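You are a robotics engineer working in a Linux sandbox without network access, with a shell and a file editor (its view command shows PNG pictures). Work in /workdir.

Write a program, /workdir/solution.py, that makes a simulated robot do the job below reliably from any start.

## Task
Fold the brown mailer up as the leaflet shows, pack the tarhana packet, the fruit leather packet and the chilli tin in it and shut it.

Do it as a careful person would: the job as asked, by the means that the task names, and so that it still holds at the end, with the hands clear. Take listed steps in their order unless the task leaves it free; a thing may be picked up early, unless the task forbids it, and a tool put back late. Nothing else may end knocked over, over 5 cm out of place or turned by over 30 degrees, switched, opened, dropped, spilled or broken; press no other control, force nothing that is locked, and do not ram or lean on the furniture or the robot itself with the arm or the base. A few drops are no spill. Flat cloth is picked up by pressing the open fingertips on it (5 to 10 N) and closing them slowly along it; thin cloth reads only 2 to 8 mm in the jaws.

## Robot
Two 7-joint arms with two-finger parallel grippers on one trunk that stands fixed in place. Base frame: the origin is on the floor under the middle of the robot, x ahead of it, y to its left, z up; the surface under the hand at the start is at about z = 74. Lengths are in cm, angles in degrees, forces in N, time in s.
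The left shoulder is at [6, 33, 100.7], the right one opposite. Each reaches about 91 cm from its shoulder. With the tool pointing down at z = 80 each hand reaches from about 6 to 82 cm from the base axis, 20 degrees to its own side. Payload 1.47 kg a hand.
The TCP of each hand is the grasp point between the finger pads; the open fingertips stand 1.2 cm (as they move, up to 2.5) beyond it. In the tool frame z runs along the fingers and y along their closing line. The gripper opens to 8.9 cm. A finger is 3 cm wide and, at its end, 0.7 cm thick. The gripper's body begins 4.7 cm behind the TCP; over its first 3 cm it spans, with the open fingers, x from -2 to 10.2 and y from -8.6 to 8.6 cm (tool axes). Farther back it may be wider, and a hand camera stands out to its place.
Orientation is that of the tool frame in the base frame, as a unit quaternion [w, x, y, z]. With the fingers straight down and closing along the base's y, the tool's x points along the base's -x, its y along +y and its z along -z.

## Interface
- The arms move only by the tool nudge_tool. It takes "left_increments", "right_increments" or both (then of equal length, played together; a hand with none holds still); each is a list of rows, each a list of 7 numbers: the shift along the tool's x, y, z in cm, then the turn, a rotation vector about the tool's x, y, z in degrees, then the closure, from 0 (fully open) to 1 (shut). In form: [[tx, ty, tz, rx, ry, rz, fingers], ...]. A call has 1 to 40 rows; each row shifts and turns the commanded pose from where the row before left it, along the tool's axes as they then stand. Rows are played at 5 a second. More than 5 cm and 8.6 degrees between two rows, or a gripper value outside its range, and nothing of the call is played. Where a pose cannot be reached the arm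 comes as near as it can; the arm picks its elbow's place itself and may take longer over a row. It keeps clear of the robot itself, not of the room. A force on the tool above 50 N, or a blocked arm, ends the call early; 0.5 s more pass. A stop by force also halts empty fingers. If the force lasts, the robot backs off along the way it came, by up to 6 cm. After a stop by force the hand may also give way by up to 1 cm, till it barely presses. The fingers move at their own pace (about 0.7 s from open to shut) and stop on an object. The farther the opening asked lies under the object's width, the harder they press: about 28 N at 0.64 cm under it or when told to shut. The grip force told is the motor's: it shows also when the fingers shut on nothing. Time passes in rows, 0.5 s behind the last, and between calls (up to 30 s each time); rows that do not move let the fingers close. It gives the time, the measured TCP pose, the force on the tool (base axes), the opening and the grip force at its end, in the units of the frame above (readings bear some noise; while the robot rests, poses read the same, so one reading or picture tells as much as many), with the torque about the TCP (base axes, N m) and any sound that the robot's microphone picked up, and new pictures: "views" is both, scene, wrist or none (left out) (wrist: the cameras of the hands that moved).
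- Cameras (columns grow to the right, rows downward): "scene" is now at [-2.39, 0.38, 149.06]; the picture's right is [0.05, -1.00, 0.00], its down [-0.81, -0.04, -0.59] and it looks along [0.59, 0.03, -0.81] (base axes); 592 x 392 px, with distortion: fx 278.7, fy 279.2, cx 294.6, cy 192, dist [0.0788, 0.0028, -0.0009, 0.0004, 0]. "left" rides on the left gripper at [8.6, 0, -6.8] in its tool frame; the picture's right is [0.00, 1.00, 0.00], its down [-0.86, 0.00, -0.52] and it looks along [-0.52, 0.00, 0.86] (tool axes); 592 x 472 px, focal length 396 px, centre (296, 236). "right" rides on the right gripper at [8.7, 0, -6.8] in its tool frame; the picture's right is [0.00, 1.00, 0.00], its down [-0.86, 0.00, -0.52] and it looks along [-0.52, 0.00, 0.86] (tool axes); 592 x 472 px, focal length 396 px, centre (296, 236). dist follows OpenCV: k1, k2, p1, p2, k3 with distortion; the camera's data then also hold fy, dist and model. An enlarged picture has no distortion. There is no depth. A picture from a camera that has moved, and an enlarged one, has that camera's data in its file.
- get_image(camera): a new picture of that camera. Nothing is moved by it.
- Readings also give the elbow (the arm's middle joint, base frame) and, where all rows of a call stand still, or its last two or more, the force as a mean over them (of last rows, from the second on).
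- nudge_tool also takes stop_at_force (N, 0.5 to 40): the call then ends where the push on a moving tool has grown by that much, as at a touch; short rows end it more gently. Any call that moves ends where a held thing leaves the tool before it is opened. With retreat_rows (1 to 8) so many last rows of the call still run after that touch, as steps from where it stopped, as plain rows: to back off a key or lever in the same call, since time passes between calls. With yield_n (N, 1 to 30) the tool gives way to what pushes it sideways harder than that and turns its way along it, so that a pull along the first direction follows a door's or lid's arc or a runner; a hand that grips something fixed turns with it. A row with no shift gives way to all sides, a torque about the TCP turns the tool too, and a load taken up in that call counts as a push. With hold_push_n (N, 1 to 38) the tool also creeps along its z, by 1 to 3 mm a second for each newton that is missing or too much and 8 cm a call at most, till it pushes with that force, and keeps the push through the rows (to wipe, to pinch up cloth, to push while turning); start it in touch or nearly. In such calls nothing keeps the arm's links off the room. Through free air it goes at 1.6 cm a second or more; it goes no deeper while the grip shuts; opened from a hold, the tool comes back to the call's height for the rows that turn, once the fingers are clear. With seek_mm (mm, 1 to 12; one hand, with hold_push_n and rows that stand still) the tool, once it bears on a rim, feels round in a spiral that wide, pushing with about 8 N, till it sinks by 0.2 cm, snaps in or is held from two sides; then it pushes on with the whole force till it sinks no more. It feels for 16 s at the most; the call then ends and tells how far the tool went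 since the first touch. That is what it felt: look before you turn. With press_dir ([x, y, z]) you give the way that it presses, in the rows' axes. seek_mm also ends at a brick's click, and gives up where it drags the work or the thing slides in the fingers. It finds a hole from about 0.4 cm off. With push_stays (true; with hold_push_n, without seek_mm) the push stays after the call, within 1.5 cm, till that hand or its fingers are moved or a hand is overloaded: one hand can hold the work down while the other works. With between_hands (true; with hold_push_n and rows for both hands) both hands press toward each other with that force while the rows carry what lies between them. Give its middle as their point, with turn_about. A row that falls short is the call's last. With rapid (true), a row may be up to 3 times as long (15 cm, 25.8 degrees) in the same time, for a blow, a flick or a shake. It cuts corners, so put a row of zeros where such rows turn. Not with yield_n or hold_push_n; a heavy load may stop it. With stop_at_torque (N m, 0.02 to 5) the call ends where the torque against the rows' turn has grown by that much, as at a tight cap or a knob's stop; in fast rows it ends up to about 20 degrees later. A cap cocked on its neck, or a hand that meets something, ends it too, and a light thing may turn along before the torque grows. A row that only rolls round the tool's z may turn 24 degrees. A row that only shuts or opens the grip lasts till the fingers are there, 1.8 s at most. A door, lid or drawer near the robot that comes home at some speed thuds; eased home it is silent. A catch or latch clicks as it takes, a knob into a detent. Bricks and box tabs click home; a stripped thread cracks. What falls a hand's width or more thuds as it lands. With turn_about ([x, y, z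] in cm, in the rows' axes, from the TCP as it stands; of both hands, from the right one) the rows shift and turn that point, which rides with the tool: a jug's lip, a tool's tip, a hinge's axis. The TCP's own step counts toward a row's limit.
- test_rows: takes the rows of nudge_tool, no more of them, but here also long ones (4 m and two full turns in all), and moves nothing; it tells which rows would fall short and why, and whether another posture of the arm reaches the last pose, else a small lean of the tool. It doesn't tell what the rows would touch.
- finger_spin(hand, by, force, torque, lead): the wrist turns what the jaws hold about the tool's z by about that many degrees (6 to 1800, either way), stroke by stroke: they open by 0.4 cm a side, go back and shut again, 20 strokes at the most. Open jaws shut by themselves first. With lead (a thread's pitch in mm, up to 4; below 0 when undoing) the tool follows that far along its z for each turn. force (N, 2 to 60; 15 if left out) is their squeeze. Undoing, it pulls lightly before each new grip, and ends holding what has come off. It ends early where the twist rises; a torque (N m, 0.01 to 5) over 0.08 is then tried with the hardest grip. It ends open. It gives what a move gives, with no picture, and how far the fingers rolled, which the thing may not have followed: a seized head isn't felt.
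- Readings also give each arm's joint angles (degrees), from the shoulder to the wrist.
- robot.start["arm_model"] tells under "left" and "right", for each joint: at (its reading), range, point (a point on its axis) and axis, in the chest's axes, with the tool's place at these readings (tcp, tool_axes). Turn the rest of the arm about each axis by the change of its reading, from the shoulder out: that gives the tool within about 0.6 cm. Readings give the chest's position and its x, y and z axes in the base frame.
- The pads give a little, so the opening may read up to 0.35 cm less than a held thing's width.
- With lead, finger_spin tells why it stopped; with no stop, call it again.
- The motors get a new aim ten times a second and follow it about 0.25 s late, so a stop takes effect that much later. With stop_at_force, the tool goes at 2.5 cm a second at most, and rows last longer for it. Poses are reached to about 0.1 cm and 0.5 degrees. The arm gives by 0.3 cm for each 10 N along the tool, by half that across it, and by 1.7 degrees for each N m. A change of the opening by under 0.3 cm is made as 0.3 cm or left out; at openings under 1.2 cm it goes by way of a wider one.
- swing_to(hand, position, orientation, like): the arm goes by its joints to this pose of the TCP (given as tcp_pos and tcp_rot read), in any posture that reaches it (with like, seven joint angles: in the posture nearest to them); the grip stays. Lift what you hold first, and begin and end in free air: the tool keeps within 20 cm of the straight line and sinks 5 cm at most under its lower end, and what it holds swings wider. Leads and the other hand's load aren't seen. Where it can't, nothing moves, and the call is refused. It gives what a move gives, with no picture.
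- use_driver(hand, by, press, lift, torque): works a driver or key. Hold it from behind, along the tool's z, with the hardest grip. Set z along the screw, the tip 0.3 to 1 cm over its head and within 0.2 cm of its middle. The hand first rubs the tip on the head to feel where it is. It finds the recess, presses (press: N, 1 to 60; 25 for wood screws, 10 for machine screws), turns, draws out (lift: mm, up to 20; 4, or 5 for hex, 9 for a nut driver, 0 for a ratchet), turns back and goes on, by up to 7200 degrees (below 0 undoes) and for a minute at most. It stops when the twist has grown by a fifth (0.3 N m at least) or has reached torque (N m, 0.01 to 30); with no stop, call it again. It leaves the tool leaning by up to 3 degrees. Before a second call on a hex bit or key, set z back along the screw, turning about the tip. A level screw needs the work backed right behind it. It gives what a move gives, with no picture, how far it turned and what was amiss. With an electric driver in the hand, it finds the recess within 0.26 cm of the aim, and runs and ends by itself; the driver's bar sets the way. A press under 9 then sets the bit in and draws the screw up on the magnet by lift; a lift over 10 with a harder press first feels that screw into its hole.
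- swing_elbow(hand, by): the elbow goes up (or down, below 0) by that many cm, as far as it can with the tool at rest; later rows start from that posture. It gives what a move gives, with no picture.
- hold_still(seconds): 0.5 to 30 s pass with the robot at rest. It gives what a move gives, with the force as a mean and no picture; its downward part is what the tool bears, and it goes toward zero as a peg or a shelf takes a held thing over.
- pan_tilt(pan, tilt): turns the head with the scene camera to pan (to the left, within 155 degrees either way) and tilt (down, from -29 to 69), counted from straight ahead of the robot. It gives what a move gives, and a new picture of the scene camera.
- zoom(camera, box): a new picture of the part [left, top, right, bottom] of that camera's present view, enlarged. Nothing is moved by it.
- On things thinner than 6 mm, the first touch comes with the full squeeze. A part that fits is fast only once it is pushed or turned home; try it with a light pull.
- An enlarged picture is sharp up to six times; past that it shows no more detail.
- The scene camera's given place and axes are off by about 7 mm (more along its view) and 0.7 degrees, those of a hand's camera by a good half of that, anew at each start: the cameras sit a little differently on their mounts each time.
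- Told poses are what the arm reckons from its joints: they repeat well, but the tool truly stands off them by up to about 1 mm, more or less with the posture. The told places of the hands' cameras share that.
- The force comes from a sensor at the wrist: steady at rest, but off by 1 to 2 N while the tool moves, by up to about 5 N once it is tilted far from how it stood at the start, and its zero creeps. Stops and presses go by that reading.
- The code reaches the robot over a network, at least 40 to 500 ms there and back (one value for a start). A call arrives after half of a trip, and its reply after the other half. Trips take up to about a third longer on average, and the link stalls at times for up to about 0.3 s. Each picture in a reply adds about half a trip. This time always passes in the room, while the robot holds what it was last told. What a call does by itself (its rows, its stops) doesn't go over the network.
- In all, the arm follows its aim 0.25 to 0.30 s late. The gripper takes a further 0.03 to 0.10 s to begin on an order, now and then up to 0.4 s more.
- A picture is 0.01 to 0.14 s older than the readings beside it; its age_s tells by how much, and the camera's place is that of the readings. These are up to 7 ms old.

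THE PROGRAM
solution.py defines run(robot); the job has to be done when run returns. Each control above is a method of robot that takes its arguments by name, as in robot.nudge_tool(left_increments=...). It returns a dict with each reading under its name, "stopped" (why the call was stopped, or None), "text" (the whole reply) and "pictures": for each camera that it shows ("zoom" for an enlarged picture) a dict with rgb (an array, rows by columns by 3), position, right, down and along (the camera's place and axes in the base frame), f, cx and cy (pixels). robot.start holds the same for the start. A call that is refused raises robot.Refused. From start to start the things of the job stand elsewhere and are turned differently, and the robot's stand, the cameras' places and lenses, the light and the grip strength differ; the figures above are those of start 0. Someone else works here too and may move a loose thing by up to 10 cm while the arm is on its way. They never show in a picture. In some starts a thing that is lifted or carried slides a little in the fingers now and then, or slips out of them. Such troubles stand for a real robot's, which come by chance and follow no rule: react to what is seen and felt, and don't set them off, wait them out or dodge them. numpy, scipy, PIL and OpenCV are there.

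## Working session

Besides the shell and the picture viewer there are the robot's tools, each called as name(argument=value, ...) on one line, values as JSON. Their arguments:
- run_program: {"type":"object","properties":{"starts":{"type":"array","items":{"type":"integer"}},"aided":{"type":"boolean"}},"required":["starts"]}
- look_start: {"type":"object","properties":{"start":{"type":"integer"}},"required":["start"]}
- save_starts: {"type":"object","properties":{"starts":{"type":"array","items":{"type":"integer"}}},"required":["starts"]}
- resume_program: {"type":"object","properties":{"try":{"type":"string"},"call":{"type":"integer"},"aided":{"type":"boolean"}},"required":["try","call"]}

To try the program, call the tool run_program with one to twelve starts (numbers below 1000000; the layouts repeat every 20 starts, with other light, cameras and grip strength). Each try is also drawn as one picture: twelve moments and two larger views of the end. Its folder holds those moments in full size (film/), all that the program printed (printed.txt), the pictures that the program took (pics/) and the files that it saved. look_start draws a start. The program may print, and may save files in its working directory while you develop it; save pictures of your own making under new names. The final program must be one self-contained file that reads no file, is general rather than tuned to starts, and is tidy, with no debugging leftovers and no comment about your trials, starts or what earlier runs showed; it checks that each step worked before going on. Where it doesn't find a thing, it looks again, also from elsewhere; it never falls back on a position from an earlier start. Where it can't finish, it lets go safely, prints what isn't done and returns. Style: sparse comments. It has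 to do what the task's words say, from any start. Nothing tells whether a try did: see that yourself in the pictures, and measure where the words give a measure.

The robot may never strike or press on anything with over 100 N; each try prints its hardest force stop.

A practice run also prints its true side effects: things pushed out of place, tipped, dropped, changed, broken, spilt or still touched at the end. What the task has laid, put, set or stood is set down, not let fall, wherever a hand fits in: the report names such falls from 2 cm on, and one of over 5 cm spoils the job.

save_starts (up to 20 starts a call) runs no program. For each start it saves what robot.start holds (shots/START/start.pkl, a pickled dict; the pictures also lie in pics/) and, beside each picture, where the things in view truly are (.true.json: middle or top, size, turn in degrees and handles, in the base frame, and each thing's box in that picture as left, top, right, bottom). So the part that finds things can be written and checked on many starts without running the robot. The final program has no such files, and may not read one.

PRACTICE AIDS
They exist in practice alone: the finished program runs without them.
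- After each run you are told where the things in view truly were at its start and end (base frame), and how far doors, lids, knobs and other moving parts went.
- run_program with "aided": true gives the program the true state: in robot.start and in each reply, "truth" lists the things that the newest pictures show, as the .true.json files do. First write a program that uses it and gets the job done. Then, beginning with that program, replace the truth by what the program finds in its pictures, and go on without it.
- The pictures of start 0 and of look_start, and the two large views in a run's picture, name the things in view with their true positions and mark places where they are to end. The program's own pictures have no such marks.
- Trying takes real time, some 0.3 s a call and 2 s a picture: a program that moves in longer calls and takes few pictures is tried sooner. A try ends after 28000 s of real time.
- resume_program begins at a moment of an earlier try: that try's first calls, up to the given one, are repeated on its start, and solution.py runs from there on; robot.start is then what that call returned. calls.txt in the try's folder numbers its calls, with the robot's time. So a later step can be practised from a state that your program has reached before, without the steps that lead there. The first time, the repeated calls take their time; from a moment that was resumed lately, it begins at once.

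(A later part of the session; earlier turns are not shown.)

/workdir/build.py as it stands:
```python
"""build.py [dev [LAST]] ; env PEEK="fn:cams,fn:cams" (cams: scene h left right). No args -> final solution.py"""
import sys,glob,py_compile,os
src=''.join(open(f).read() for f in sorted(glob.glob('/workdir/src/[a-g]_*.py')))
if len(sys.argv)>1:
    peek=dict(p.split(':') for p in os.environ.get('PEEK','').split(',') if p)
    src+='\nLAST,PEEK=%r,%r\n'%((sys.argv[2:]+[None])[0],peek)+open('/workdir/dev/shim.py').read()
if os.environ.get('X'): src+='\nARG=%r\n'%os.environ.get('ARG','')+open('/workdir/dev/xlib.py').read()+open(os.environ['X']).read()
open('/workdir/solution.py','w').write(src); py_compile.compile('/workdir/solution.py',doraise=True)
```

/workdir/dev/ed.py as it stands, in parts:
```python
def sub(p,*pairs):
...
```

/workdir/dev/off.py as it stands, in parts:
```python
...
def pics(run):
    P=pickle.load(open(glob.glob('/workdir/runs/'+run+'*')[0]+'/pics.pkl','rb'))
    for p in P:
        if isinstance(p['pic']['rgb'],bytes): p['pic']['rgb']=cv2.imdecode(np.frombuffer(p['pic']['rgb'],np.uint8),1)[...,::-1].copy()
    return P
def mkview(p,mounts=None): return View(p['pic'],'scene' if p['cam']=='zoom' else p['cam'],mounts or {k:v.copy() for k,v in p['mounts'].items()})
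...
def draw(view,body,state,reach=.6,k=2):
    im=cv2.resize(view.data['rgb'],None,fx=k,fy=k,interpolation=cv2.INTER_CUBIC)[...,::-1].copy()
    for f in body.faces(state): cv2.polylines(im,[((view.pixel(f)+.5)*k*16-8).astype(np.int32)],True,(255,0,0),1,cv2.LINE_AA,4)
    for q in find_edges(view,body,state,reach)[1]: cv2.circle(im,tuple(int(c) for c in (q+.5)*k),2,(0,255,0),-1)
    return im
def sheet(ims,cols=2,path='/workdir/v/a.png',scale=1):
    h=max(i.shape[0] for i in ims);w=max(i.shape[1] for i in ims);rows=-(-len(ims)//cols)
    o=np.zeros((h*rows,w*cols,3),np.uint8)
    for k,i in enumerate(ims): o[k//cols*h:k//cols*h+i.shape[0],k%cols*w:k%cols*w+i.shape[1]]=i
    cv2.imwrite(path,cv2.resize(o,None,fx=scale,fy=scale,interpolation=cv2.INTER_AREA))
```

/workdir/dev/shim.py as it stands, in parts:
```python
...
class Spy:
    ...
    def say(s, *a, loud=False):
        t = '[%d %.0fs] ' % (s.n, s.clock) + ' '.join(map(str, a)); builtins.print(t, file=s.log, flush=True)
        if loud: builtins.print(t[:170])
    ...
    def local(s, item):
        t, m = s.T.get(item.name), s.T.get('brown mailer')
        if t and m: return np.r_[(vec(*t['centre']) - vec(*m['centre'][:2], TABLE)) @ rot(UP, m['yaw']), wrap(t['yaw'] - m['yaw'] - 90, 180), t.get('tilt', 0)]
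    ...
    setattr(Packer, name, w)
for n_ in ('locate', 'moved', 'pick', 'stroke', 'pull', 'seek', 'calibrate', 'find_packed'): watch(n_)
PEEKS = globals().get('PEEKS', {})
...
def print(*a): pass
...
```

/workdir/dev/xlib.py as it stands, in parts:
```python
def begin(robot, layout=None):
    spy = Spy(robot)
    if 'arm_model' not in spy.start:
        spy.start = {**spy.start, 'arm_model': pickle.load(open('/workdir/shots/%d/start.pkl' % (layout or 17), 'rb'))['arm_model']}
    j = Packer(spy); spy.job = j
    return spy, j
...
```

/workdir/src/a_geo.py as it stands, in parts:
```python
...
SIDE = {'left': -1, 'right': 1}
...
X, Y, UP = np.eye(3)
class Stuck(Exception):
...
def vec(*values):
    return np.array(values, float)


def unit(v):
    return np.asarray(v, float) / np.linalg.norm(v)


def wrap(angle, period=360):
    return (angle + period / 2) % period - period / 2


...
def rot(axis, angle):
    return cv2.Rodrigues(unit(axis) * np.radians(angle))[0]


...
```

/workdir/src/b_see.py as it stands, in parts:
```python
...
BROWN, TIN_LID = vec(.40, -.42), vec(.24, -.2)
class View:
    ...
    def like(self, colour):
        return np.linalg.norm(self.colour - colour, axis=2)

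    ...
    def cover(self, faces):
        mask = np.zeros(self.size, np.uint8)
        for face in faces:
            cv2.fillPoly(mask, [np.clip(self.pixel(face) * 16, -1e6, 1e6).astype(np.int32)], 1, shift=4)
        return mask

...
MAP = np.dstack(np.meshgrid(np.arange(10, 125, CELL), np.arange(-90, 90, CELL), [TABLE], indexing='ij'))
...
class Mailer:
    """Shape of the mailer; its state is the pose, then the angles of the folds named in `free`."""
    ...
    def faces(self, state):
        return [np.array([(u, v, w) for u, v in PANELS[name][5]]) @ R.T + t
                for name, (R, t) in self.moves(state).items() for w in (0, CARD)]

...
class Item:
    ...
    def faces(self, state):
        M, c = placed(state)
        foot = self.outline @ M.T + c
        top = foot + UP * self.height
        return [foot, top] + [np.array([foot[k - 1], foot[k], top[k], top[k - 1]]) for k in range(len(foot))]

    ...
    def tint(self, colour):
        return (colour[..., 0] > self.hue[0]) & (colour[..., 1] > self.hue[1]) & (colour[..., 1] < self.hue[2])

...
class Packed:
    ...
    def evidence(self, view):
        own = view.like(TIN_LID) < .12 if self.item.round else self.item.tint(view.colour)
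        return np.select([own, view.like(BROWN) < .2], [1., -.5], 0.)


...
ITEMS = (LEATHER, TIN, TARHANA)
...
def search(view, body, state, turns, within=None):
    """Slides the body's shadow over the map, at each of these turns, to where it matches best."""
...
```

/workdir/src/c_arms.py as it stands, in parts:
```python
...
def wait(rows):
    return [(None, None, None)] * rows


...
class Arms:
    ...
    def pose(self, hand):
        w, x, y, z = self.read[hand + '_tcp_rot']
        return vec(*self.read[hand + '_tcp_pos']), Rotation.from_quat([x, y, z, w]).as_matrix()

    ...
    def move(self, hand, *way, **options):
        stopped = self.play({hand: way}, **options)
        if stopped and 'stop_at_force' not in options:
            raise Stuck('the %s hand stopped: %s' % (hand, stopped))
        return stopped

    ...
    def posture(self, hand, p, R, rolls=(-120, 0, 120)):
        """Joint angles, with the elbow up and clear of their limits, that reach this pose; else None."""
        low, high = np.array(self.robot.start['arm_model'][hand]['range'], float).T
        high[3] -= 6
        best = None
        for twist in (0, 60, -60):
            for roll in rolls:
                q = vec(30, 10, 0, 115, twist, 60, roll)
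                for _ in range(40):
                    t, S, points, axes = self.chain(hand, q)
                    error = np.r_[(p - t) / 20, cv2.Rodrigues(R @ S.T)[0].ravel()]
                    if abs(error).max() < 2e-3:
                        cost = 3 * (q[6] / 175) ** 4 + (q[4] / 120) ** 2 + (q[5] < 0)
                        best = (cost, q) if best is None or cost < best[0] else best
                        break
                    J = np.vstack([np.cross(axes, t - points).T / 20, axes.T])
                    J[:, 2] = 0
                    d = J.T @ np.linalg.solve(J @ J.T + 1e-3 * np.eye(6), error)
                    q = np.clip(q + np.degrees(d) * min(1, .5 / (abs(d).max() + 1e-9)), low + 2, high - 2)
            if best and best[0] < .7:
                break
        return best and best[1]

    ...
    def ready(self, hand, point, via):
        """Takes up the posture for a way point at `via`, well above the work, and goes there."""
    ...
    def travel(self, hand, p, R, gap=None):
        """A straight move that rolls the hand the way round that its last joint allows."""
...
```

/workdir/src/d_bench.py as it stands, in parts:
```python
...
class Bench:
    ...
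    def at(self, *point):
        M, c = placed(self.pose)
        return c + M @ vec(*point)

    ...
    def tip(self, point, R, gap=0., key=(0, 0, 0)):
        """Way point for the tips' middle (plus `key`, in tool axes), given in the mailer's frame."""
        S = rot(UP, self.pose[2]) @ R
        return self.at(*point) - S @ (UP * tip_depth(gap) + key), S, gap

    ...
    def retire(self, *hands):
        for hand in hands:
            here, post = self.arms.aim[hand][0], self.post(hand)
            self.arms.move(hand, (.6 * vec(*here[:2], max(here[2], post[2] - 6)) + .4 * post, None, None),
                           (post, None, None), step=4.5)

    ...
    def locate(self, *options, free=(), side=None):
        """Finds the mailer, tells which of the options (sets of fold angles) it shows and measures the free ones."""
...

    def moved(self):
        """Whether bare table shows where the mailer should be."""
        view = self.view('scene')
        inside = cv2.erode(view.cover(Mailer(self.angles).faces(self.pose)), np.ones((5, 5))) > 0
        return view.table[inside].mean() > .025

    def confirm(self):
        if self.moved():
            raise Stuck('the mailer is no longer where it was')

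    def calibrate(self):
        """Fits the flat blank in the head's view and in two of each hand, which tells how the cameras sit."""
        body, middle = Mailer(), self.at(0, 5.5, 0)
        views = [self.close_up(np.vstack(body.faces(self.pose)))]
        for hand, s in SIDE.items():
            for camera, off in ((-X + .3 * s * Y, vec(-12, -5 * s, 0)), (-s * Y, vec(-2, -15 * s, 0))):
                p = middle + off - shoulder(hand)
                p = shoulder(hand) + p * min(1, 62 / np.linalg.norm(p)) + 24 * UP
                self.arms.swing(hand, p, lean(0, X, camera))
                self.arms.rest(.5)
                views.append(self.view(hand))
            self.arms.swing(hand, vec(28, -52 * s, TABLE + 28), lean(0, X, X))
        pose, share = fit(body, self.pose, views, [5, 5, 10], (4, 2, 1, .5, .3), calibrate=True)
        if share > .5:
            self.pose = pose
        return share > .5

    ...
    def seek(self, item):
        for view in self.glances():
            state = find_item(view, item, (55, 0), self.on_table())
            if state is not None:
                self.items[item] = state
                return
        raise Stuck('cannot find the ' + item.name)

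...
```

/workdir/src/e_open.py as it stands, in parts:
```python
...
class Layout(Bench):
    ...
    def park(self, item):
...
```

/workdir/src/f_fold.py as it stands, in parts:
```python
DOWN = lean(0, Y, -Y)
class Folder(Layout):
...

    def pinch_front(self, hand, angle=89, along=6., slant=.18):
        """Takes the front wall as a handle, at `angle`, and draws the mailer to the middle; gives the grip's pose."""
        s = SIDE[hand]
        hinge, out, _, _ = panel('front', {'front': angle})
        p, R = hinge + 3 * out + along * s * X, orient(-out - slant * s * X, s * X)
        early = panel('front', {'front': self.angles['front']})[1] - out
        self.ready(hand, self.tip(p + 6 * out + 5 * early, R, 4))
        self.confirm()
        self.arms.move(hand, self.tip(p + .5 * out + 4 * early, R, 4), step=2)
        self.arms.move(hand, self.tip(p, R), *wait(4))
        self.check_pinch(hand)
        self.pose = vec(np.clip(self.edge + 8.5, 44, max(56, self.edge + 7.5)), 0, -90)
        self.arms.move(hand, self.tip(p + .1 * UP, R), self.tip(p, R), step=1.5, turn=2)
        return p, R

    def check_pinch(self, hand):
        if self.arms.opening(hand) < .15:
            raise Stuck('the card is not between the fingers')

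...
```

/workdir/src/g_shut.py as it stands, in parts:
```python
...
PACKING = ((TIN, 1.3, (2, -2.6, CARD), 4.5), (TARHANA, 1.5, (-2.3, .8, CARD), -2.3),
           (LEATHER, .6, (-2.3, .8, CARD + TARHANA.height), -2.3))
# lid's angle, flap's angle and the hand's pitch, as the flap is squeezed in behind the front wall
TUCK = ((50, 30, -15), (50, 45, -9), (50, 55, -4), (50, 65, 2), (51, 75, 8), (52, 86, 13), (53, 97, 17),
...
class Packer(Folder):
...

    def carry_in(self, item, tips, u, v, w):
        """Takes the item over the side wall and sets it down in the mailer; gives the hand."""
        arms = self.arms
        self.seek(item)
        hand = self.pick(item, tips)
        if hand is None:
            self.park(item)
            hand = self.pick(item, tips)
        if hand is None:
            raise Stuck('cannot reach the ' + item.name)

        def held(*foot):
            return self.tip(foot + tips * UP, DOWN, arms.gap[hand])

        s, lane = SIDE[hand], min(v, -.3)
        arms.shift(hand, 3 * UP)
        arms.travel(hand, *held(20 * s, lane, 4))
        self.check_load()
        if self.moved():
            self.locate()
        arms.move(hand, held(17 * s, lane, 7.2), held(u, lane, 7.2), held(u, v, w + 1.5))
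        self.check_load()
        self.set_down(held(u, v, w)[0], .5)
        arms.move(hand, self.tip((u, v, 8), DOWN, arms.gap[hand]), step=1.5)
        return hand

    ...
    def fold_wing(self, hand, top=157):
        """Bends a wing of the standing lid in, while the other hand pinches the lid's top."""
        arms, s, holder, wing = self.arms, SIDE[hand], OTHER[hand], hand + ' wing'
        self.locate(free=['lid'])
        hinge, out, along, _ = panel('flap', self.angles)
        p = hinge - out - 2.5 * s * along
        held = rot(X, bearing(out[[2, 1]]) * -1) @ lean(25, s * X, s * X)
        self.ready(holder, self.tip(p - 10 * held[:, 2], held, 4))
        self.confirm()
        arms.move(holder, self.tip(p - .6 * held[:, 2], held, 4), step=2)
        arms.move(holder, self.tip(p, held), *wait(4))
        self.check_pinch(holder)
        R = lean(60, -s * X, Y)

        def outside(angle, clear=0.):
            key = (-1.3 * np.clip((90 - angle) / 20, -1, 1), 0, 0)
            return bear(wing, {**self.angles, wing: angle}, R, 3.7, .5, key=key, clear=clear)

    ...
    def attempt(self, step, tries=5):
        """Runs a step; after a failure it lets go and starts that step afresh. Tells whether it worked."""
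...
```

```bash
cd /workdir && cat > /tmp/a.py <<'E'
import glob,re,numpy as np
for f in sorted(glob.glob('/workdir/runs/05[2467]*/log.txt')):
    last={}
    for l in open(f):
        m=re.match(r'\[(\d+) \d+s\] (seek|pick) (\w+) .*\(\[(.*?)\], (.*?)\)',l)
        if m:
            c=np.array(eval(m[4]))
            k=m[3]
            if k in last and last[k][0]=='seek' and np.linalg.norm(c-last[k][1])>1: print(f[14:-8],m[1],k,last[k][1],c)
            last[k]=(m[2],c)
        m=re.match(r'\[(\d+) \d+s\] locate pose \[(.*?)\]',l)
E
python3 /tmp/a.py; grep -c "" runs/057_start211/log.txt; sed -n 1,12p runs/057_start211/printed.txt; grep -n "raise_front" runs/057_start211/log.txt | grep -v "ready\|retire\|stroke" | cut -c1-170 | tail -22
```

```text
054_start102 297 fruit [50.1 41.  75. ] [42.5 37.8 75. ]
054_start103 51 chilli [ 40.7 -18.9  75.5] [ 38.4 -27.7  75.5]
054_start106 41 fruit [59.8 35.4 75. ] [57.3 29.5 75. ]
054_start108 348 chilli [ 49.9 -40.9  75.5] [ 47.3 -46.2  75.5]
057_start211 397 tarhana [68.5 43.4 75.4] [62.  39.9 75.4]
465
[515 995s] END close_lid
127:[149 260s]     raise_front/square_up/pull l e [0.1 0.1 0. ] F [0.3 0.7 0.2] o 0.0 19.9 [ 14  36   1 101   0  42  15] 
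128:[149 260s]     raise_front/square_up/pull r e [ 0. -0. -0.] F [0.2 0.  0.1] o 0.0 23.1 [ 18  36  -4 101   4  43  12] 
129:[150 261s]     raise_front/square_up/pull l e [0.1 0.1 0. ] F [-0.2  0.8 -0.2] o 0.0 19.7 [14 28  1 96  0 56 15] 
130:[150 261s]     raise_front/square_up/pull r e [-0. -0.  0.] F [ 0.5 -0.3 -0.4] o 0.0 23.0 [18 28 -5 96  3 56 12] 
140:[161 280s]     raise_front/hold/touch r e [-0.1  0.  -0.1] F [ 0.3 -0.2 -0.3] o 8.88 0.0 [20 43  1 96 61 43 64] 
141:[162 281s]     raise_front/hold/touch r e [-0.1  0.   0.8] F [ 0.4 -0.4  0.2] o 8.88 0.3 [20 43  1 96 61 42 64] 
142:[163 282s]     raise_front/hold r e [0.2 0.1 1. ] F [-4.9 -2.3 14.4] o 8.93 1.6 [20 44  2 96 61 42 63] 
143:[164 285s]     raise_front l e [ 0.  -0.1  0. ] F [-1.9 -0.2  1.8] o 0.0 20.5 [-74 -47 118 143 -47 -14 109] 
144:[165 293s]     raise_front l e [ 0.2 -0.1  0.4] F [-3.4  0.5  6.1] o 0.0 22.5 [-93 -34 126 133 -50  -3  95] 
145:[167 305s]     raise_front l e [-0.  0.  0.] F [-1.9 -0.1  1.7] o 0.0 19.6 [-29 -10  69 148 -59  16  96] 
146:[168 306s] STOP raise_front stopped in row 2 (right hand): the held thing left the tool; the commanded pose is now the measured one
147:[168 306s]     raise_front r e [-0.  -0.  -0.1] F [ 0.5 -0.2 -0.3] o 8.88 0.1 [19 39  0 99 59 45 64] 
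148:[169 307s]     raise_front l e [ 0. -0.  0.] F [-1.9  0.   1.9] o 0.0 20.0 [-29 -10  69 148 -59  16  96] 
149:[169 307s]     raise_front r e [ 0.   0.1 -0.1] F [ 0.7  0.1 -0.2] o 8.88 0.1 [19 39  0 98 59 45 64] 
153:[172 312s] == raise_front True pose [ 55.6  -0.3 -91.3] (B0 lid0) err [-0.1  0.1 -0.3] F=78/81
```

```bash
cd /workdir && sed -n '/\[29[0-9] /p' runs/057_start202/log.txt | cut -c1-170; cat dev/xlib.py; cat dev/x3.py | head -40; cat dev/ed.py
```

```text
[290 676s]     pack/carry_in r e [-0.1  0.1  0. ] F [ 0.   0.6 -0.9] o 5.07 27.1 [ -7  20   0 120   0  40   0] 
[291 682s]     pack/carry_in/travel r e [-0.   0.1  0. ] F [ 0.1  0.5 -0.7] o 5.07 27.5 [ -10    2   29  143   -2   35 -159] 
[292 682s] moved False pose [ 45.8   0.3 -89.6] (B91 lid0) err [-0.2 -0.1  0.4] B=89/91 rt=87/90
[293 685s]     pack/carry_in r e [0.2 0.1 0.1] F [ 0.4  1.2 -0.4] o 5.07 27.2 [   8   22   33  124  -19   38 -127] 
[294 687s]     pack/carry_in/set_down r e [0.2 0.1 0.5] F [0.1 0.4 0.3] o 5.07 27.3 [   9   24   31  124  -21   37 -126] 
[295 689s]     pack/carry_in/set_down r e [0. 0. 0.] F [0.  0.6 0. ] o 5.67 0.1 [   9   24   31  124  -21   37 -126] 
[296 691s]     pack/carry_in r e [-0.1 -0.  -0. ] F [-0.2  0.7 -0.2] o 5.67 0.0 [   5   16   36  123  -13   45 -131] 
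[297 692s]     slide/ready/ready l e [-0.  0. -0.] F [-0.3 -0.2 -0.5] o 4.97 0.1 [  17  -19   -3  131   -1   68 -165] 
[298 692s] REFUSED swing_to it found no way there; nothing moved
[298 692s] FAILED pack chilli tin Refused('it found no way there; nothing moved') slide:1348/ready:635/ready:565/swing:546/call:1549/call:68/_answer:54
[299 694s]     let_go r e [ 0.1 -0.   0.1] F [ 0.   0.7 -0.4] o 7.67 0.2 [   5   16   36  122  -13   46 -131] 

def begin(robot, layout=None):
    spy = Spy(robot)
    if 'arm_model' not in spy.start:
        spy.start = {**spy.start, 'arm_model': pickle.load(open('/workdir/shots/%d/start.pkl' % (layout or 17), 'rb'))['arm_model']}
    j = Packer(spy); spy.job = j
    return spy, j
def look(spy, tag, names, cams=('scene',)):
    T = {}
    for c in cams:
        spy.get_image(camera=c); T.update({n: spy.T[n] for n in spy.fresh})
    a = spy.job.arms
    spy.say(tag, ' '.join('%s=%.0f' % (short(k), T['brown mailer ' + n]['now']) for n, k in NAMES.items() if 'brown mailer ' + n in T and any(w in k for w in names)),
            ' '.join('%s o%.2f g%.0f F%s' % (h[0], a.opening(h), a.read[h + '_gripper_force'], a.force(h)) for h in SIDE if a.opening(h) > .4), 'ck', a.clicks, loud=True)
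def run(robot):
    spy, j = begin(robot); arms = j.arms
    j.pose = vec(46.3, -.6, -93.8)
    j.angles.update(front=90, back=91, lid=2, flap=58)
    for h in SIDE: j.angles.update({h + ' front ear': 88, h + ' back ear': 88, h + ' outer': 90, h + ' top': 90, h + ' inner': 90, h + ' wing': 90})
    arms.gap['left'] = 0
    j.view('scene')
    N = ('lid', 'flap', 'front'); C = ('scene', 'right', 'left')
    def axes(pitch):
        R = rot(X, pitch) @ lean(0, Y, -X)
        return R, R[:, 1] * np.sign(R[1, 1])
    def on_lid(lid, out, gap, pitch=0):
        (hinge, e, _, normal), (R, back) = panel('lid', {**j.angles, 'lid': lid}), axes(pitch)
        return j.tip(hinge + out * e - CARD / 2 * normal - back * gap / 2 + X, R, gap)
    def astride(lid, flap, pitch):
        angles = {**j.angles, 'lid': lid, 'flap': flap}
        (hinge, _, _, normal), (R, back) = panel('lid', angles), axes(pitch)
        fold, e, _, inside = panel('flap', angles)
        p = fold + 3.8 * e - CARD / 2 * inside
        gap = ((p - hinge) @ normal + CARD / 2) / -(back @ normal)
        return j.tip(p + back * gap / 2 + X, R, gap)
    def L(tag):
        look(spy, tag, N, C); spy.say('   M', spy.T['brown mailer']['centre'], spy.T['brown mailer']['yaw'], 'cmd gap %.2f' % arms.gap['right'])
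    lid = 2
    tilt = [on_lid(a, 9 + .026 * a, 8.8, -.3 * a) for a in np.linspace(min(lid - 4, 45), 50, 11)]
    p, R, gap = tilt[0]
    j.ready('left', j.on_wall('left', 2.5))
    j.hold('left', j.on_wall('left'), .6)
    L('held')
    arms.move('right', (p + j.way(0, 1, 0), R, gap))
    arms.move('right', *tilt, *wait(2), step=1)
    L('tilt')
    T = eval(ARG) if ARG else TUCK
    arms.move('right', *[astride(*a) for a in T[:7]], *wait(2), step=.5)
    L(str(T[6]))
    for a in T[7:]:
        arms.move('right', astride(*a), *wait(2), step=.5); L(str(a))
    arms.move('right', on_lid(76, 7.5, 8, 12), step=.5); L('free')
    arms.move('right', on_lid(80, 8.5, 8, 5), on_lid(84, 9, 8), on_lid(87, 9, 8), step=.7); L('87')
    pickle.dump(spy.pics, open('pics.pkl', 'wb'))
def sub(p,*pairs):
    p='/workdir/'+p; s=open(p).read()
    for a,b in pairs:
        if isinstance(a,tuple):
            i=s.index(a[0]); j=s.index(a[1],i) if a[1] else len(s); s=s[:i]+b+s[j:]
        else:
            assert a in s,(p,a); s=s.replace(a,b)
    open(p,'w').write(s)
```

```bash
cd /workdir && cat > /tmp/a.py <<'E'
import glob,re,numpy as np,collections
C=collections.defaultdict(list)
for f in sorted(glob.glob('/workdir/runs/05[67]*/log.txt')):
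    if '201' in f: continue
    for l in open(f):
        m=re.search(r'\] +(\S+) ([lr]) e .*\[ *(-?\d+) +(-?\d+) +(-?\d+) +(-?\d+) +(-?\d+) +(-?\d+) +(-?\d+)\]',l)
        if m:
            q=[int(x) for x in m.groups()[2:]]
            if q[5]<-40 or abs(q[6])>172: C[(m[1],m[2])].append((f[18:-8],q))
for k,v in C.items(): print(k,len(v),v[0],set(x[0] for x in v))
E
python3 /tmp/a.py | cut -c1-220; sed -n 1,60p dev/sim.py
```

```text
('pack/retire', 'l') 15 ('start103', [-14, -25, 24, 133, 11, 69, -175]) {'start119', 'start110', 'start103', 'start205', 'start215', 'start202', 'start209', 'start106', 'start108', 'start200', 'start212', 'start204'}
('fold_wing/ready/ready', 'l') 9 ('start103', [-14, -24, 25, 133, 10, 70, -175]) {'start119', 'start110', 'start103', 'start215', 'start202', 'start209', 'start106', 'start108', 'start204'}
('pack', 'l') 2 ('start106', [-35, -13, 51, 133, 12, 56, -173]) {'start215', 'start106'}
"""offline kinematic check: python3 dev/sim.py x y first last"""
import traceback
exec(open('/workdir/dev/off.py').read())
class Fake:
    def __init__(s):
        s.start=pickle.load(open('/workdir/shots/17/start.pkl','rb')); s.a=Arms.__new__(Arms); s.a.robot=s
        s.q={h:vec(*s.start[h+'_joint angles']) for h in SIDE}; s.cmd={h:s.a.chain(h,s.q[h])[:2] for h in SIDE}; s.gap={h:8.9 for h in SIDE}; s.st={}; s.stage=''
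    def ik(s,h,p,R):
        lo,hi=np.array(s.start['arm_model'][h]['range'],float).T; q=s.q[h]
        for _ in range(25):
            t,S,pts,ax=s.a.chain(h,q); e=np.r_[(p-t)/20,cv2.Rodrigues(R@S.T)[0].ravel()]
            if abs(e).max()<1e-3: break
            J=np.vstack([np.cross(ax,t-pts).T/20,ax.T]); d=J.T@np.linalg.solve(J@J.T+3e-4*np.eye(6),e)
            q=np.clip(q+np.degrees(d)*min(1,.3/(abs(d).max()+1e-9)),lo+1,hi-1)
        s.q[h]=q; return abs(e).max()*20
    def reply(s,stopped=None):
        r=dict(stopped=stopped,heard='click')
        for h in SIDE:
            p,R=s.cmd[h]; x,y,z,w=Rotation.from_matrix(R).as_quat()
            r.update({h+'_tcp_pos':p,h+'_tcp_rot':[w,x,y,z],h+'_opening':max(.3,s.gap[h]),h+'_gripper_force':10,h+'_ft_force':[0,0,0],h+'_torque':[0,0,0],h+'_joint angles':s.q[h]})
        return r
    def nudge_tool(s,**k):
        fr=[f for f in traceback.extract_stack() if f.name not in('move','play','shift','<module>','nudge_tool','touch','hold','hold_wall','ready_wall')]
        names=[f.name for f in fr]; fn=names[-1]
        if fn in('ready','retire'): fn=[n for n in names if n not in('ready','retire')][-1]+'.'+fn
        for h in SIDE:
            for row in k.get(h+'_increments',[]):
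                p,R=s.cmd[h]; s.cmd[h]=p+R@row[:3],R@cv2.Rodrigues(np.radians(row[3:6]))[0]; s.gap[h]=8.9*(1-row[6]); q0=s.q[h]
                e=s.ik(h,*s.cmd[h]); s.st.setdefault((s.stage,fn,h),[]).append(np.r_[s.q[h],e,abs(s.q[h]-q0)[4:].max()])
        return s.reply('force' if k.get('stop_at_force',99)<20 else None)
    def swing_to(s,hand,position,orientation,like=None):
        w,x,y,z=orientation; s.cmd[hand]=vec(*position),Rotation.from_quat([x,y,z,w]).as_matrix()
        if like is not None: s.q[hand]=vec(*like)
        s.ik(hand,*s.cmd[hand]); return s.reply()
    def hold_still(s,seconds): return s.reply()
def sim(x,y,first,last,verbose=False):
    f=Fake(); j=Packer(f); j.pose=vec(x,y,-90); j.edge=x-7.3; j.room=np.full(MAP.shape[:2],50.)
    def locate(*o,free=(),side=None):
        if side: j.side_view(side)
        if o: j.angles.update(o[0])
    j.locate=locate; j.moved=lambda:False; j.view=lambda c:None; j.stand_aside()
    for words,st in j.steps()[int(first):int(last)+1]:
        if 'pack' in words: continue
        f.stage=words
        try: st()
        except Stuck as e: print(words,'STUCK',e)
    print('x',x,'y',y)
    for k,v in f.st.items():
        v=np.array(v); bad=v[:,7].max()>.3 or abs(v[:,6]).max()>160 or abs(v[:,4]).max()>160 or v[:,8].max()>22 or v[:,3].max()>172
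        if bad or verbose: print('  %-11s %-24s %s J4 %3.0f J5 %4.0f..%4.0f J6 %4.0f..%4.0f J7 %4.0f..%4.0f err %.1f jump %.0f'%(k[0],k[1],k[2][0],v[:,3].max(),v[:,4].min(),v[:,4].max(),v[:,5].min(),v[:,5].max(),v[:,6].min(),v[:,6].max(),v[:,7].max(),v[:,8].max()))
if __name__=='__main__':
    for x in sys.argv[1].split(','):
        for y in sys.argv[2].split(','): sim(float(x),float(y),sys.argv[3],sys.argv[4],len(sys.argv)>5)
```

```bash
cd /workdir && cp -r src src_bak3 && cat > /tmp/e.py <<'E'
exec(open('/workdir/dev/ed.py').read())
sub('src/b_see.py',("""        own = view.like(TIN_LID) < .12 if self.item.round else self.item.tint(view.colour)
        return np.select([own, view.like(BROWN) < .2], [1., -.5], 0.)
""","""        own = (view.like(TIN_LID) < .2) & ~view.table if self.item.round else self.item.tint(view.colour)
        return np.select([view.like(BROWN) < .08, own], [-.5, 1.], 0.)
"""))
sub('src/c_arms.py',("(q[4] / 120) ** 2 + (q[5] < 0)","(q[4] / 120) ** 2 + (q[5] < 0) + 2 * (q[5] < -40)"))
sub('src/f_fold.py',("""    def pinch_front(self""","""    def middle(self):
        return vec(np.clip(self.edge + 8.5, 44, max(56, self.edge + 7.5)), 0, -90)

    def pinch_front(self"""),
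("self.pose = vec(np.clip(self.edge + 8.5, 44, max(56, self.edge + 7.5)), 0, -90)","self.pose = self.middle()"))
sub('src/g_shut.py',("""    def carry_in(self, item, tips, u, v, w):
        \"\"\"Takes the item over the side wall and sets it down in the mailer; gives the hand.\"\"\"
        arms = self.arms
        self.seek(item)
""","""    def draw(self, hand, y):
        \"\"\"Takes the mailer by a side wall and draws it to `y` from the middle.\"\"\"
        def at_wall(w, gap):
            return self.tip((8.98 * SIDE[hand], -1.5, w), DOWN, gap)

        self.ready(hand, at_wall(11, 3))
        self.confirm()
        self.arms.move(hand, at_wall(4, 3), at_wall(4, .7), *wait(4), step=1.5)
        self.check_pinch(hand)
        self.pose = self.middle() + (0, y, 0)
        self.arms.move(hand, at_wall(4, .7), step=1.2, turn=2)
        self.arms.move(hand, at_wall(4.3, 3), *wait(3), at_wall(11, 3))
        self.retire(hand)
        self.locate()

    def centre(self):
        x, y, yaw = self.pose - self.middle()
        if np.hypot(x, y) > 3.5 or abs(wrap(yaw)) > 8:
            self.draw('left' if y > 0 else 'right', 0)

    def carry_in(self, item, tips, u, v, w):
        \"\"\"Takes the item over the side wall and sets it down in the mailer; gives the hand.\"\"\"
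        arms = self.arms
        self.seek(item)
        y = self.items[item][1]
        if abs(y - self.pose[1]) < ELBOW_ROOM - 1:
            away = np.sign(self.pose[1] - y)
            self.draw('left' if away > 0 else 'right', np.clip(y + away * ELBOW_ROOM, -18, 18))
            self.seek(item)
        if abs(y) < ELBOW_ROOM - 1:
            self.park(item)
            self.retire(*SIDE)
        self.centre()
"""),
("arms.travel(hand, *held(20 * s, lane, 4))","arms.travel(hand, *held(ELBOW_ROOM * s, lane, 4))"),
("""            self.locate()
        arms.move(hand, held(17 * s, lane, 7.2),""","""            raise Stuck('the mailer is no longer where it was')
        arms.move(hand, held(20 * s, lane, 4), held(17 * s, lane, 7.2),"""),
("# lid's angle, flap's","ELBOW_ROOM = 28\n# lid's angle, flap's"),
("""        if self.moved():
            raise Stuck('the mailer is no longer where it was')
        arms.move(hand, held(20""","""        self.confirm()
        arms.move(hand, held(20"""))
sub('src/d_bench.py',(("    def moved(self):","    def calibrate"),"""    def confirm(self):
        \"\"\"Makes sure that no bare table shows where the mailer should be.\"\"\"
        view = self.view('scene')
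        inside = cv2.erode(view.cover(Mailer(self.angles).faces(self.pose)), np.ones((5, 5))) > 0
        if view.table[inside].mean() > .025:
            raise Stuck('the mailer is no longer where it was')

"""))
sub('dev/shim.py',("'locate', 'moved', 'pick'","'locate', 'draw', 'pick'"))
E
python3 /tmp/e.py; grep -n "moved" src/*.py; for r in 057_start204 057_start212 057_start200 057_start205 057_start207 057_start209 057_start211 057_start213 056_start103 056_start106; do echo $r $(grep -E "== fold_side left" runs/$r/log.txt | cut -c1-75) $(grep -E "\] pick " runs/$r/log.txt | tail -3| awk '{print $4,$6,$7}' | tr '\n' ';'); done
```

```text
057_start204 [329 703s] == fold_side left True pose [ 46.5 -0. -90.5] (B91 lid0) err [ chilli right [;tarhana left [;fruit packet left;
057_start212 [292 628s] == fold_side left True pose [ 46.5 -0. -90.4] (B91 lid0) err [ chilli right [;tarhana left [63.;fruit packet left;
057_start200 [297 611s] == fold_side left True pose [ 43.9 0.1 -89.8] (B91 lid0) err [ chilli right [;tarhana left [;fruit packet left;
057_start205 [332 730s] == fold_side left True pose [ 46.6 0. -90. ] (B91 lid0) err [ chilli right [;tarhana left [49.5;fruit packet left;
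057_start207 [320 709s] == fold_side left True pose [ 46.4 0. -90. ] (B91 lid0) err [ chilli right [;tarhana left [45.5;fruit packet left;
057_start209 [291 630s] == fold_side left True pose [ 43.9 0.3 -90. ] (B91 lid0) err [ chilli right [;tarhana left [44.9;fruit packet left;
057_start211 [350 712s] == fold_side left True pose [ 56. 0.3 -90.1] (B91 lid0) err [ chilli right [;tarhana left [62.1;fruit packet left;
057_start213 [277 605s] == fold_side left True pose [ 44.1 0.1 -90. ] (B91 lid0) err [ chilli right [;tarhana left [45.1;fruit packet left;
056_start103 [263 623s] == fold_side left True pose [ 44. -0. -90.1] (B91 lid0) err [ chilli right [;tarhana left [44.9;fruit packet left;
056_start106 [282 644s] == fold_side left True pose [ 46.6 0.2 -90. ] (B91 lid0) err [ chilli right [;tarhana left [50.;fruit packet left;
```

```bash
cd /workdir && cat > /tmp/a.py <<'E'
import json,glob
for n in range(20):
    f=glob.glob('/workdir/shots/%d/pics/*scene*.true.json'%n)
    if not f: f=glob.glob('/workdir/shots/%d/**/*scene*.true.json'%n,recursive=True)
    T=json.load(open(f[0])); T=T if isinstance(T,list) else list(T.values())[0]
    D={t['name']:t for t in T}
    print(n,' '.join('%s(%.0f,%.0f)'%(k[:5],*D[k]['centre'][:2]) for k in ('brown mailer','chilli tin','tarhana packet','fruit leather packet') if k in D))
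E
python3 /tmp/a.py
```

```text
Traceback (most recent call last):
  File "/tmp/a.py", line 6, in <module>
    D={t['name']:t for t in T}
                            ^
TypeError: 'float' object is not iterable
```

```bash
cd /workdir && sed -i "s/T=T if isinstance(T,list) else list(T.values())\[0\]/T=T if isinstance(T,list) else [v for v in T.values() if isinstance(v,list)][-1]/" /tmp/a.py && python3 /tmp/a.py
```

```text
0 brown(53,5) chill(54,-32) tarha(58,33) fruit(47,35)
1 brown(56,5) chill(51,-44) tarha(40,23) fruit(74,23)
2 brown(56,-6) chill(56,-40) tarha(50,19) fruit(62,21)
3 brown(44,10) chill(41,-19) tarha(72,21) fruit(65,41)
4 brown(57,5) chill(67,-29) tarha(52,37) fruit(80,20)
5 brown(55,12) chill(55,-36) tarha(66,29) fruit(53,33)
6 brown(50,2) chill(54,-29) tarha(50,43) fruit(60,35)
7 brown(66,9) chill(53,-14) tarha(45,45) fruit(75,36)
8 brown(55,6) chill(52,-30) tarha(51,37) fruit(68,26)
9 brown(46,-6) chill(64,-34) tarha(51,24) fruit(74,17)
10 brown(69,-7) chill(60,-33) tarha(48,32) fruit(71,35)
11 brown(67,10) chill(77,-17) tarha(63,38) fruit(84,41)
12 brown(56,-13) chill(50,-46) tarha(70,14) fruit(53,24)
13 brown(43,0) chill(49,-33) tarha(67,31) fruit(69,19)
14 brown(60,1) chill(60,-38) tarha(55,25) fruit(69,33)
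15 brown(70,8) chill(61,-34) tarha(71,32) fruit(52,22)
16 brown(63,-12) chill(64,-38) tarha(51,18) fruit(69,23)
17 brown(48,-0) chill(44,-41) tarha(73,29) fruit(57,27)
18 brown(52,-13) chill(65,-39) tarha(63,31) fruit(69,8)
19 brown(53,0) chill(57,-26) tarha(60,32) fruit(78,26)
```

```bash
cd /workdir && cat > dev/x4.py <<'E'
def run(robot):
    spy, j = begin(robot); arms = j.arms
    src, n, drops, more = eval(ARG)
    P = [p for p in pickle.load(open('/workdir/runs/%s/pics.pkl' % src, 'rb')) if p['n'] <= n][-1]
    j.pose, j.edge = P['pose'], P['edge']; j.angles.update(P['angles']); j.mounts.update(P['mounts']); j.angles.update(front=90, back=91)
    j.room = np.where(MAP[..., 0] < j.edge + 38, 20., 0)
    for h in SIDE:
        if arms.gap[h] < .15: arms.gap[h] = 0
    j.view('scene')
    for item in ITEMS: j.seek(item)
    todo = dict(zip([e[0] for e in PACKING], drops))
    steps0 = arms.steps
    def steps(hand, way, step, turn):
        out = steps0(hand, way, step, turn)
        if j.load and todo.get(j.load[1]) and 'carry_in' in [f.name for f in traceback.extract_stack()[-5:]]:
            us = [abs(((p - j.at(0, 0, 0)) @ rot(UP, j.pose[2]))[0]) for p, _, _ in out]
            d = todo[j.load[1]]
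            if min(us) < d:
                k = next(i for i, u in enumerate(us) if u < d); f = (us[k - 1] - d) / (us[k - 1] - us[k])
                mid = out[k - 1][0] + f * (out[k][0] - out[k - 1][0]); e = unit(out[k][0] - out[k - 1][0])
                out = [o for o, u in zip(out[:k], us) if u > d + 7] + [(mid - 6 * e, *out[k][1:]), (mid - 3 * e, *out[k][1:]), (mid, *out[k][1:])]
                out += [(mid + q * e, out[k][1], out[k][2] + .9) for q in (3, 3, 3, 3)]
                todo[j.load[1]] = None
        return out
    arms.steps = steps
    fp = Packer.find_packed
    def find_packed(self, item, level):
        r = fp(self, item, level); spy.say('packed', item.name[:5], r, spy.local(item), loud=True); return r
    Packer.find_packed = find_packed
    try:
        for words, step in j.steps()[9:12 + more]:
            if not j.attempt(step, 4): break
    finally:
        pickle.dump(spy.pics, open('pics.pkl', 'wb')); spy.say('END', spy.stage, loud=True)
E
X=dev/x4.py ARG="('057_start212',292,(13,13,13),0)" python3 build.py dev; ls runs/057_start212; grep -n "^29[1-3]" runs/057_start212/calls.txt | cut -c1-100
```

```text
calls.txt
film
film.png
log.txt
pics
pics.pkl
printed.txt
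solution.py
291:291 628.0 s nudge_tool
292:292 628.2 s zoom
293:293 628.8 s zoom
```

resume_program(try="057_start212", call=292, aided=true)

```text
start 212: the program ran to its end; ended at 800 s after 87 calls; force stops 0; side effects: none; picture: runs/058_start212/film.png
truly, at the start (base frame, cm): brown mailer middle [56.4, -12.8, 74.1], turned -153.0 degrees; tarhana packet middle [69.7, 14.5, 75.4], turned -177.0 degrees; brown mailer inside top [56.5, -13.2, 74.3], turned -153.0 degrees; fruit leather packet middle [52.9, 24.4, 75.0], turned -66.0 degrees; chilli tin middle [49.7, -45.9, 75.5], turned -147.0 degrees; brown mailer right inner wall middle [40.2, -21.2, 74.1], turned to 0.0 degrees (shut 90.0, open 0.0); brown mailer right wall top middle [42.9, -19.8, 74.1], turned to 0.0 degrees (shut 90.0, open 0.0); brown mailer right outer wall middle [45.6, -18.4, 74.1], turned to 0.0 degrees (shut 90.0, open 0.0); brown mailer right back ear middle [50.0, -26.0, 74.1], turned to 0.0 degrees (shut 90.0, open 0.0); brown mailer front wall middle [52.3, -4.9, 74.1], turned to 0.0 degrees (shut 90.0, open 0.0); brown mailer right front ear middle [41.9, -10.4, 74.1], turned to -0.0 degrees (shut 90.0, open 0.0); brown mailer left front ear middle [62.7, 0.4, 74.1], turned to -0.0 degrees (shut 90.0, open 0.0); brown mailer right lid wing middle [55.5, -33.3, 74.1], turned to 0.0 degrees (shut 90.0, open 0.0); brown mailer back wall middle [60.5, -20.7, 74.1], turned to -0.0 degrees (shut 90.0, open 0.0); brown mailer lid middle [64.5, -28.5, 74.1], turned to -0.0 degrees (shut 90.0, open 0.0); brown mailer left outer wall middle [67.1, -7.2, 74.1], turned to 0.0 degrees (shut 90.0, open 0.0)
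truly, at the end (base frame, cm): brown mailer middle [46.5, 0.1, 74.1], turned -90.0 degrees; tarhana packet middle [63.0, 40.5, 75.4], turned -153.0 degrees; brown mailer inside top [46.9, 0.1, 74.3], turned -90.0 degrees; fruit leather packet middle [50.1, 40.8, 75.0], turned -46.0 degrees; chilli tin middle [47.3, -47.4, 75.5], turned -152.0 degrees; brown mailer right lid wing middle [52.7, -10.2, 85.8], turned to 0.9 degrees (shut 90.0, open 0.0); brown mailer left lid wing middle [52.8, 10.3, 85.8], turned to 0.0 degrees (shut 90.0, open 0.0); brown mailer left wall top middle [46.5, 9.1, 79.7], turned to 89.6 degrees (shut 90.0, open 0.0); brown mailer right wall top middle [46.5, -8.9, 79.7], turned to 86.4 degrees (shut 90.0, open 0.0); brown mailer tuck flap middle [52.9, 0.1, 94.0], turned to 0.0 degrees (shut 90.0, open 0.0); brown mailer left outer wall middle [46.5, 9.4, 76.9], turned to 89.5 degrees (shut 90.0, open 0.0); brown mailer right outer wall middle [46.5, -9.3, 76.9], turned to 89.5 degrees (shut 90.0, open 0.0); brown mailer left front ear middle [43.1, 9.1, 76.8], turned to 89.5 degrees (shut 90.0, open 0.0); brown mailer right front ear middle [43.0, -8.9, 76.8], turned to 89.5 degrees (shut 90.0, open 0.0); brown mailer left inner wall middle [46.5, 8.7, 77.0], turned to 89.7 degrees (shut 90.0, open 0.0); brown mailer right inner wall middle [46.5, -8.6, 77.0], turned to 92.9 degrees (shut 90.0, open 0.0)
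truly, parts that move: brown mailer right inner wall turns from 90 (shut) to 0 (open) degrees: 0 at the start, 0 to 109.8 on the way, 92.9 at the end; brown mailer right wall top turns from 90 (shut) to 0 (open) degrees: 0 at the start, 0 to 98.4 on the way, 86.4 at the end; brown mailer right outer wall turns from 90 (shut) to 0 (open) degrees: 0 at the start, 0 to 90.5 on the way, 89.5 at the end; brown mailer right back ear turns from 90 (shut) to 0 (open) degrees: 0 at the start, -61.3 to 145.6 on the way, 89.5 at the end; brown mailer front wall turns from 90 (shut) to 0 (open) degrees: 0 at the start, 0 to 139 on the way, 89.3 at the end; brown mailer right front ear turns from 90 (shut) to 0 (open) degrees: -0 at the start, -9.2 to 146.4 on the way, 89.5 at the end; brown mailer left front ear turns from 90 (shut) to 0 (open) degrees: -0 at the start, -9.2 to 153.5 on the way, 89.5 at the end; brown mailer right lid wing turns from 90 (shut) to 0 (open) degrees: 0 at the start, 0 to 12.1 on the way, 0.9 at the end
[15 650s] FAILED pack chilli tin Stuck('the mailer is no longer where it was') carry_in:1363/confirm:729
[26 674s] packed chill None [47.5  0.4  1.5 30.   0. ]
[36 691s] FAILED pack chilli tin Stuck('the mailer is no longer where it was') carry_in:1363/confirm:729
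[47 715s] packed chill None [47.5  0.5  1.5 29.   0. ]
[57 734s] FAILED pack chilli tin Stuck('the mailer is no longer where it was') carry_in:1363/confirm:729
[68 758s] packed chill None [47.5  0.7  1.5 29.   0. ]
[78 776s] FAILED pack chilli tin Stuck('the mailer is no longer where it was') carry_in:1363/confirm:729
[87 800s] END pack chilli tin
```

```bash
cd /workdir && cat > /tmp/a.py <<'E'
exec(open('/workdir/dev/off.py').read())
P=pics('058_start212')
ims=[]
for p in P:
    if 'confirm' in p['fn']:
        v=mkview(p); im=draw(v,Mailer(p['angles']),p['pose'],k=3)
        inside = cv2.erode(v.cover(Mailer(p['angles']).faces(p['pose'])), np.ones((5, 5))) > 0
        print(v.table[inside].mean(), v.brown[inside].mean(),inside.sum())
        m=cv2.resize((v.table&inside).astype(np.uint8),None,fx=3,fy=3,interpolation=cv2.INTER_NEAREST)>0
        im[m]=(0,0,255)
        ims.append(im[250:950,550:1450]); break
sheet(ims,1)
E
python3 /tmp/a.py
```

```text
0.045591182364729456 0.9346192384769539 3992
```

View /workdir/v/a.png

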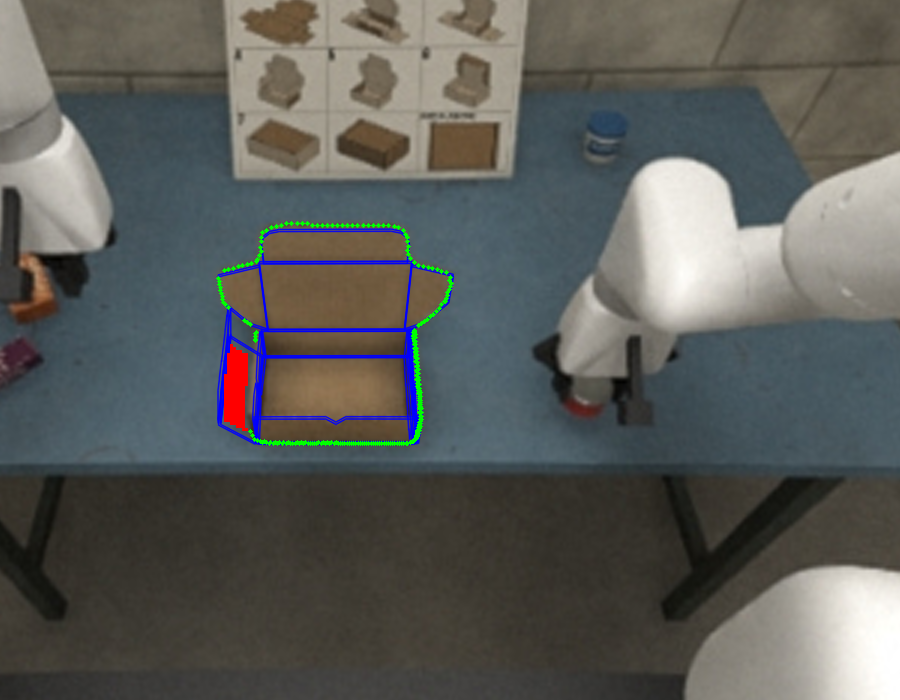

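```bash
cd /workdir && sed -i "s/j.angles.update(front=90, back=91)$/j.angles.update(front=90, back=91); [j.angles.update(j.side_angles(h, 90, 90, 90)) for h in SIDE]/" dev/x4.py && X=dev/x4.py ARG="('057_start212',292,(13,13,13),0)" python3 build.py dev
```

```text
(no output)
```

resume_program(try="057_start212", call=292, aided=true)

```text
start 212: the program crashed; ended at 650 s after 15 calls; force stops 0; side effects: pc chilli is still touched; picture: runs/059_start212/film.png
truly, at the start (base frame, cm): brown mailer middle [56.4, -12.8, 74.1], turned -153.0 degrees; tarhana packet middle [69.7, 14.5, 75.4], turned -177.0 degrees; brown mailer inside top [56.5, -13.2, 74.3], turned -153.0 degrees; fruit leather packet middle [52.9, 24.4, 75.0], turned -66.0 degrees; chilli tin middle [49.7, -45.9, 75.5], turned -147.0 degrees; brown mailer right inner wall middle [40.2, -21.2, 74.1], turned to 0.0 degrees (shut 90.0, open 0.0); brown mailer right wall top middle [42.9, -19.8, 74.1], turned to 0.0 degrees (shut 90.0, open 0.0); brown mailer right outer wall middle [45.6, -18.4, 74.1], turned to 0.0 degrees (shut 90.0, open 0.0); brown mailer right back ear middle [50.0, -26.0, 74.1], turned to 0.0 degrees (shut 90.0, open 0.0); brown mailer front wall middle [52.3, -4.9, 74.1], turned to 0.0 degrees (shut 90.0, open 0.0); brown mailer right front ear middle [41.9, -10.4, 74.1], turned to -0.0 degrees (shut 90.0, open 0.0); brown mailer left front ear middle [62.7, 0.4, 74.1], turned to -0.0 degrees (shut 90.0, open 0.0); brown mailer right lid wing middle [55.5, -33.3, 74.1], turned to 0.0 degrees (shut 90.0, open 0.0); brown mailer back wall middle [60.5, -20.7, 74.1], turned to -0.0 degrees (shut 90.0, open 0.0); brown mailer lid middle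 [64.5, -28.5, 74.1], turned to -0.0 degrees (shut 90.0, open 0.0); brown mailer left outer wall middle [67.1, -7.2, 74.1], turned to 0.0 degrees (shut 90.0, open 0.0)
truly, at the end (base frame, cm): brown mailer middle [46.5, 0.1, 74.1], turned -90.0 degrees; tarhana packet middle [63.0, 40.5, 75.4], turned -153.0 degrees; brown mailer inside top [46.9, 0.1, 74.3], turned -90.0 degrees; fruit leather packet middle [50.1, 40.8, 75.0], turned -46.0 degrees; chilli tin middle [43.8, -27.8, 79.5], turned 48.0 degrees; brown mailer right wall top middle [46.5, -8.9, 79.7], turned to 86.4 degrees (shut 90.0, open 0.0); brown mailer right outer wall middle [46.5, -9.3, 76.9], turned to 89.5 degrees (shut 90.0, open 0.0); brown mailer right front ear middle [43.0, -8.9, 76.8], turned to 89.5 degrees (shut 90.0, open 0.0); brown mailer right inner wall middle [46.5, -8.6, 77.0], turned to 92.9 degrees (shut 90.0, open 0.0); brown mailer right lid wing middle [52.7, -10.2, 85.8], turned to 0.9 degrees (shut 90.0, open 0.0); brown mailer left lid wing middle [52.8, 10.3, 85.8], turned to 0.0 degrees (shut 90.0, open 0.0); brown mailer left wall top middle [46.5, 9.1, 79.7], turned to 89.6 degrees (shut 90.0, open 0.0); brown mailer tuck flap middle [52.9, 0.1, 94.0], turned to 0.0 degrees (shut 90.0, open 0.0); brown mailer left outer wall middle [46.5, 9.4, 76.9], turned to 89.5 degrees (shut 90.0, open 0.0); brown mailer left front ear middle [43.1, 9.1, 76.8], turned to 89.5 degrees (shut 90.0, open 0.0); brown mailer left inner wall middle [46.5, 8.7, 77.0], turned to 89.7 degrees (shut 90.0, open 0.0)
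truly, parts that move: brown mailer right inner wall turns from 90 (shut) to 0 (open) degrees: 0 at the start, 0 to 92.9 on the way, 92.9 at the end; brown mailer right wall top turns from 90 (shut) to 0 (open) degrees: 0 at the start, 0 to 86.4 on the way, 86.4 at the end; brown mailer right outer wall turns from 90 (shut) to 0 (open) degrees: 0 at the start, 0 to 89.5 on the way, 89.5 at the end; brown mailer right back ear turns from 90 (shut) to 0 (open) degrees: 0 at the start, 0 to 0 on the way, 0 at the end; brown mailer front wall turns from 90 (shut) to 0 (open) degrees: 0 at the start, 0 to 89.3 on the way, 89.3 at the end; brown mailer right front ear turns from 90 (shut) to 0 (open) degrees: -0 at the start, -0 to 89.5 on the way, 89.5 at the end; brown mailer left front ear turns from 90 (shut) to 0 (open) degrees: -0 at the start, -0 to 89.5 on the way, 89.5 at the end; brown mailer right lid wing turns from 90 (shut) to 0 (open) degrees: 0 at the start, 0 to 0.9 on the way, 0.9 at the end
[15 650s] FAILED pack chilli tin IndexError('list index out of range') carry_in:1364/move:498/steps:1694
[15 650s] END pack chilli tin
Traceback (most recent call last):
  File "solution.py", line 1704, in run
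    if not j.attempt(step, 4): break
           ~~~~~~~~~^^^^^^^^^
  File "solution.py", line 1649, in attempt
    ok = _attempt(self, spied, tries); spy.say('==', stage, ok, spy.truth())
  File "solution.py", line 1538, in attempt
    step()
    ~~~~^^
  File "solution.py", line 1646, in spied
    try: step()
         ~~~~^^
  File "solution.py", line 1390, in pack
    hand, (u, v) = self.carry_in(item, tips, *spot), spot[:2]
                   ~~~~~~~~~~~~~^^^^^^^^^^^^^^^^^^^
  File "solution.py", line 1364, in carry_in
    arms.move(hand, held(20 * s, lane, 4), held(17 * s, lane, 7.2), held(u, lane, 7.2), held(u, v, w + 1.5))
    ~~~~~~~~~^^^^^^^^^^^^^^^^^^^^^^^^^^^^^^^^^^^^^^^^^^^^^^^^^^^^^^^^^^^^^^^^^^^^^^^^^^^^^^^^^^^^^^^^^^^^^^^
  File "solution.py", line 498, in move
    stopped = self.play({hand: way}, **options)
  File "solution.py", line 1630, in play
    r = _play(self, ways, *a, **k); spy = self.robot
  File "solution.py", line 462, in play
    paths = {hand: self.steps(hand, way, step, turn) for hand, way in ways.items()}
                   ~~~~~~~~~~^^^^^^^^^^^^^^^^^^^^^^^
  File "solution.py", line 1694, in steps
    out += [(mid + q * e, out[k][1], out[k][2] + .9) for q in (3, 3, 3, 3)]
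                          ~~~^^^
IndexError: list index out of range
```

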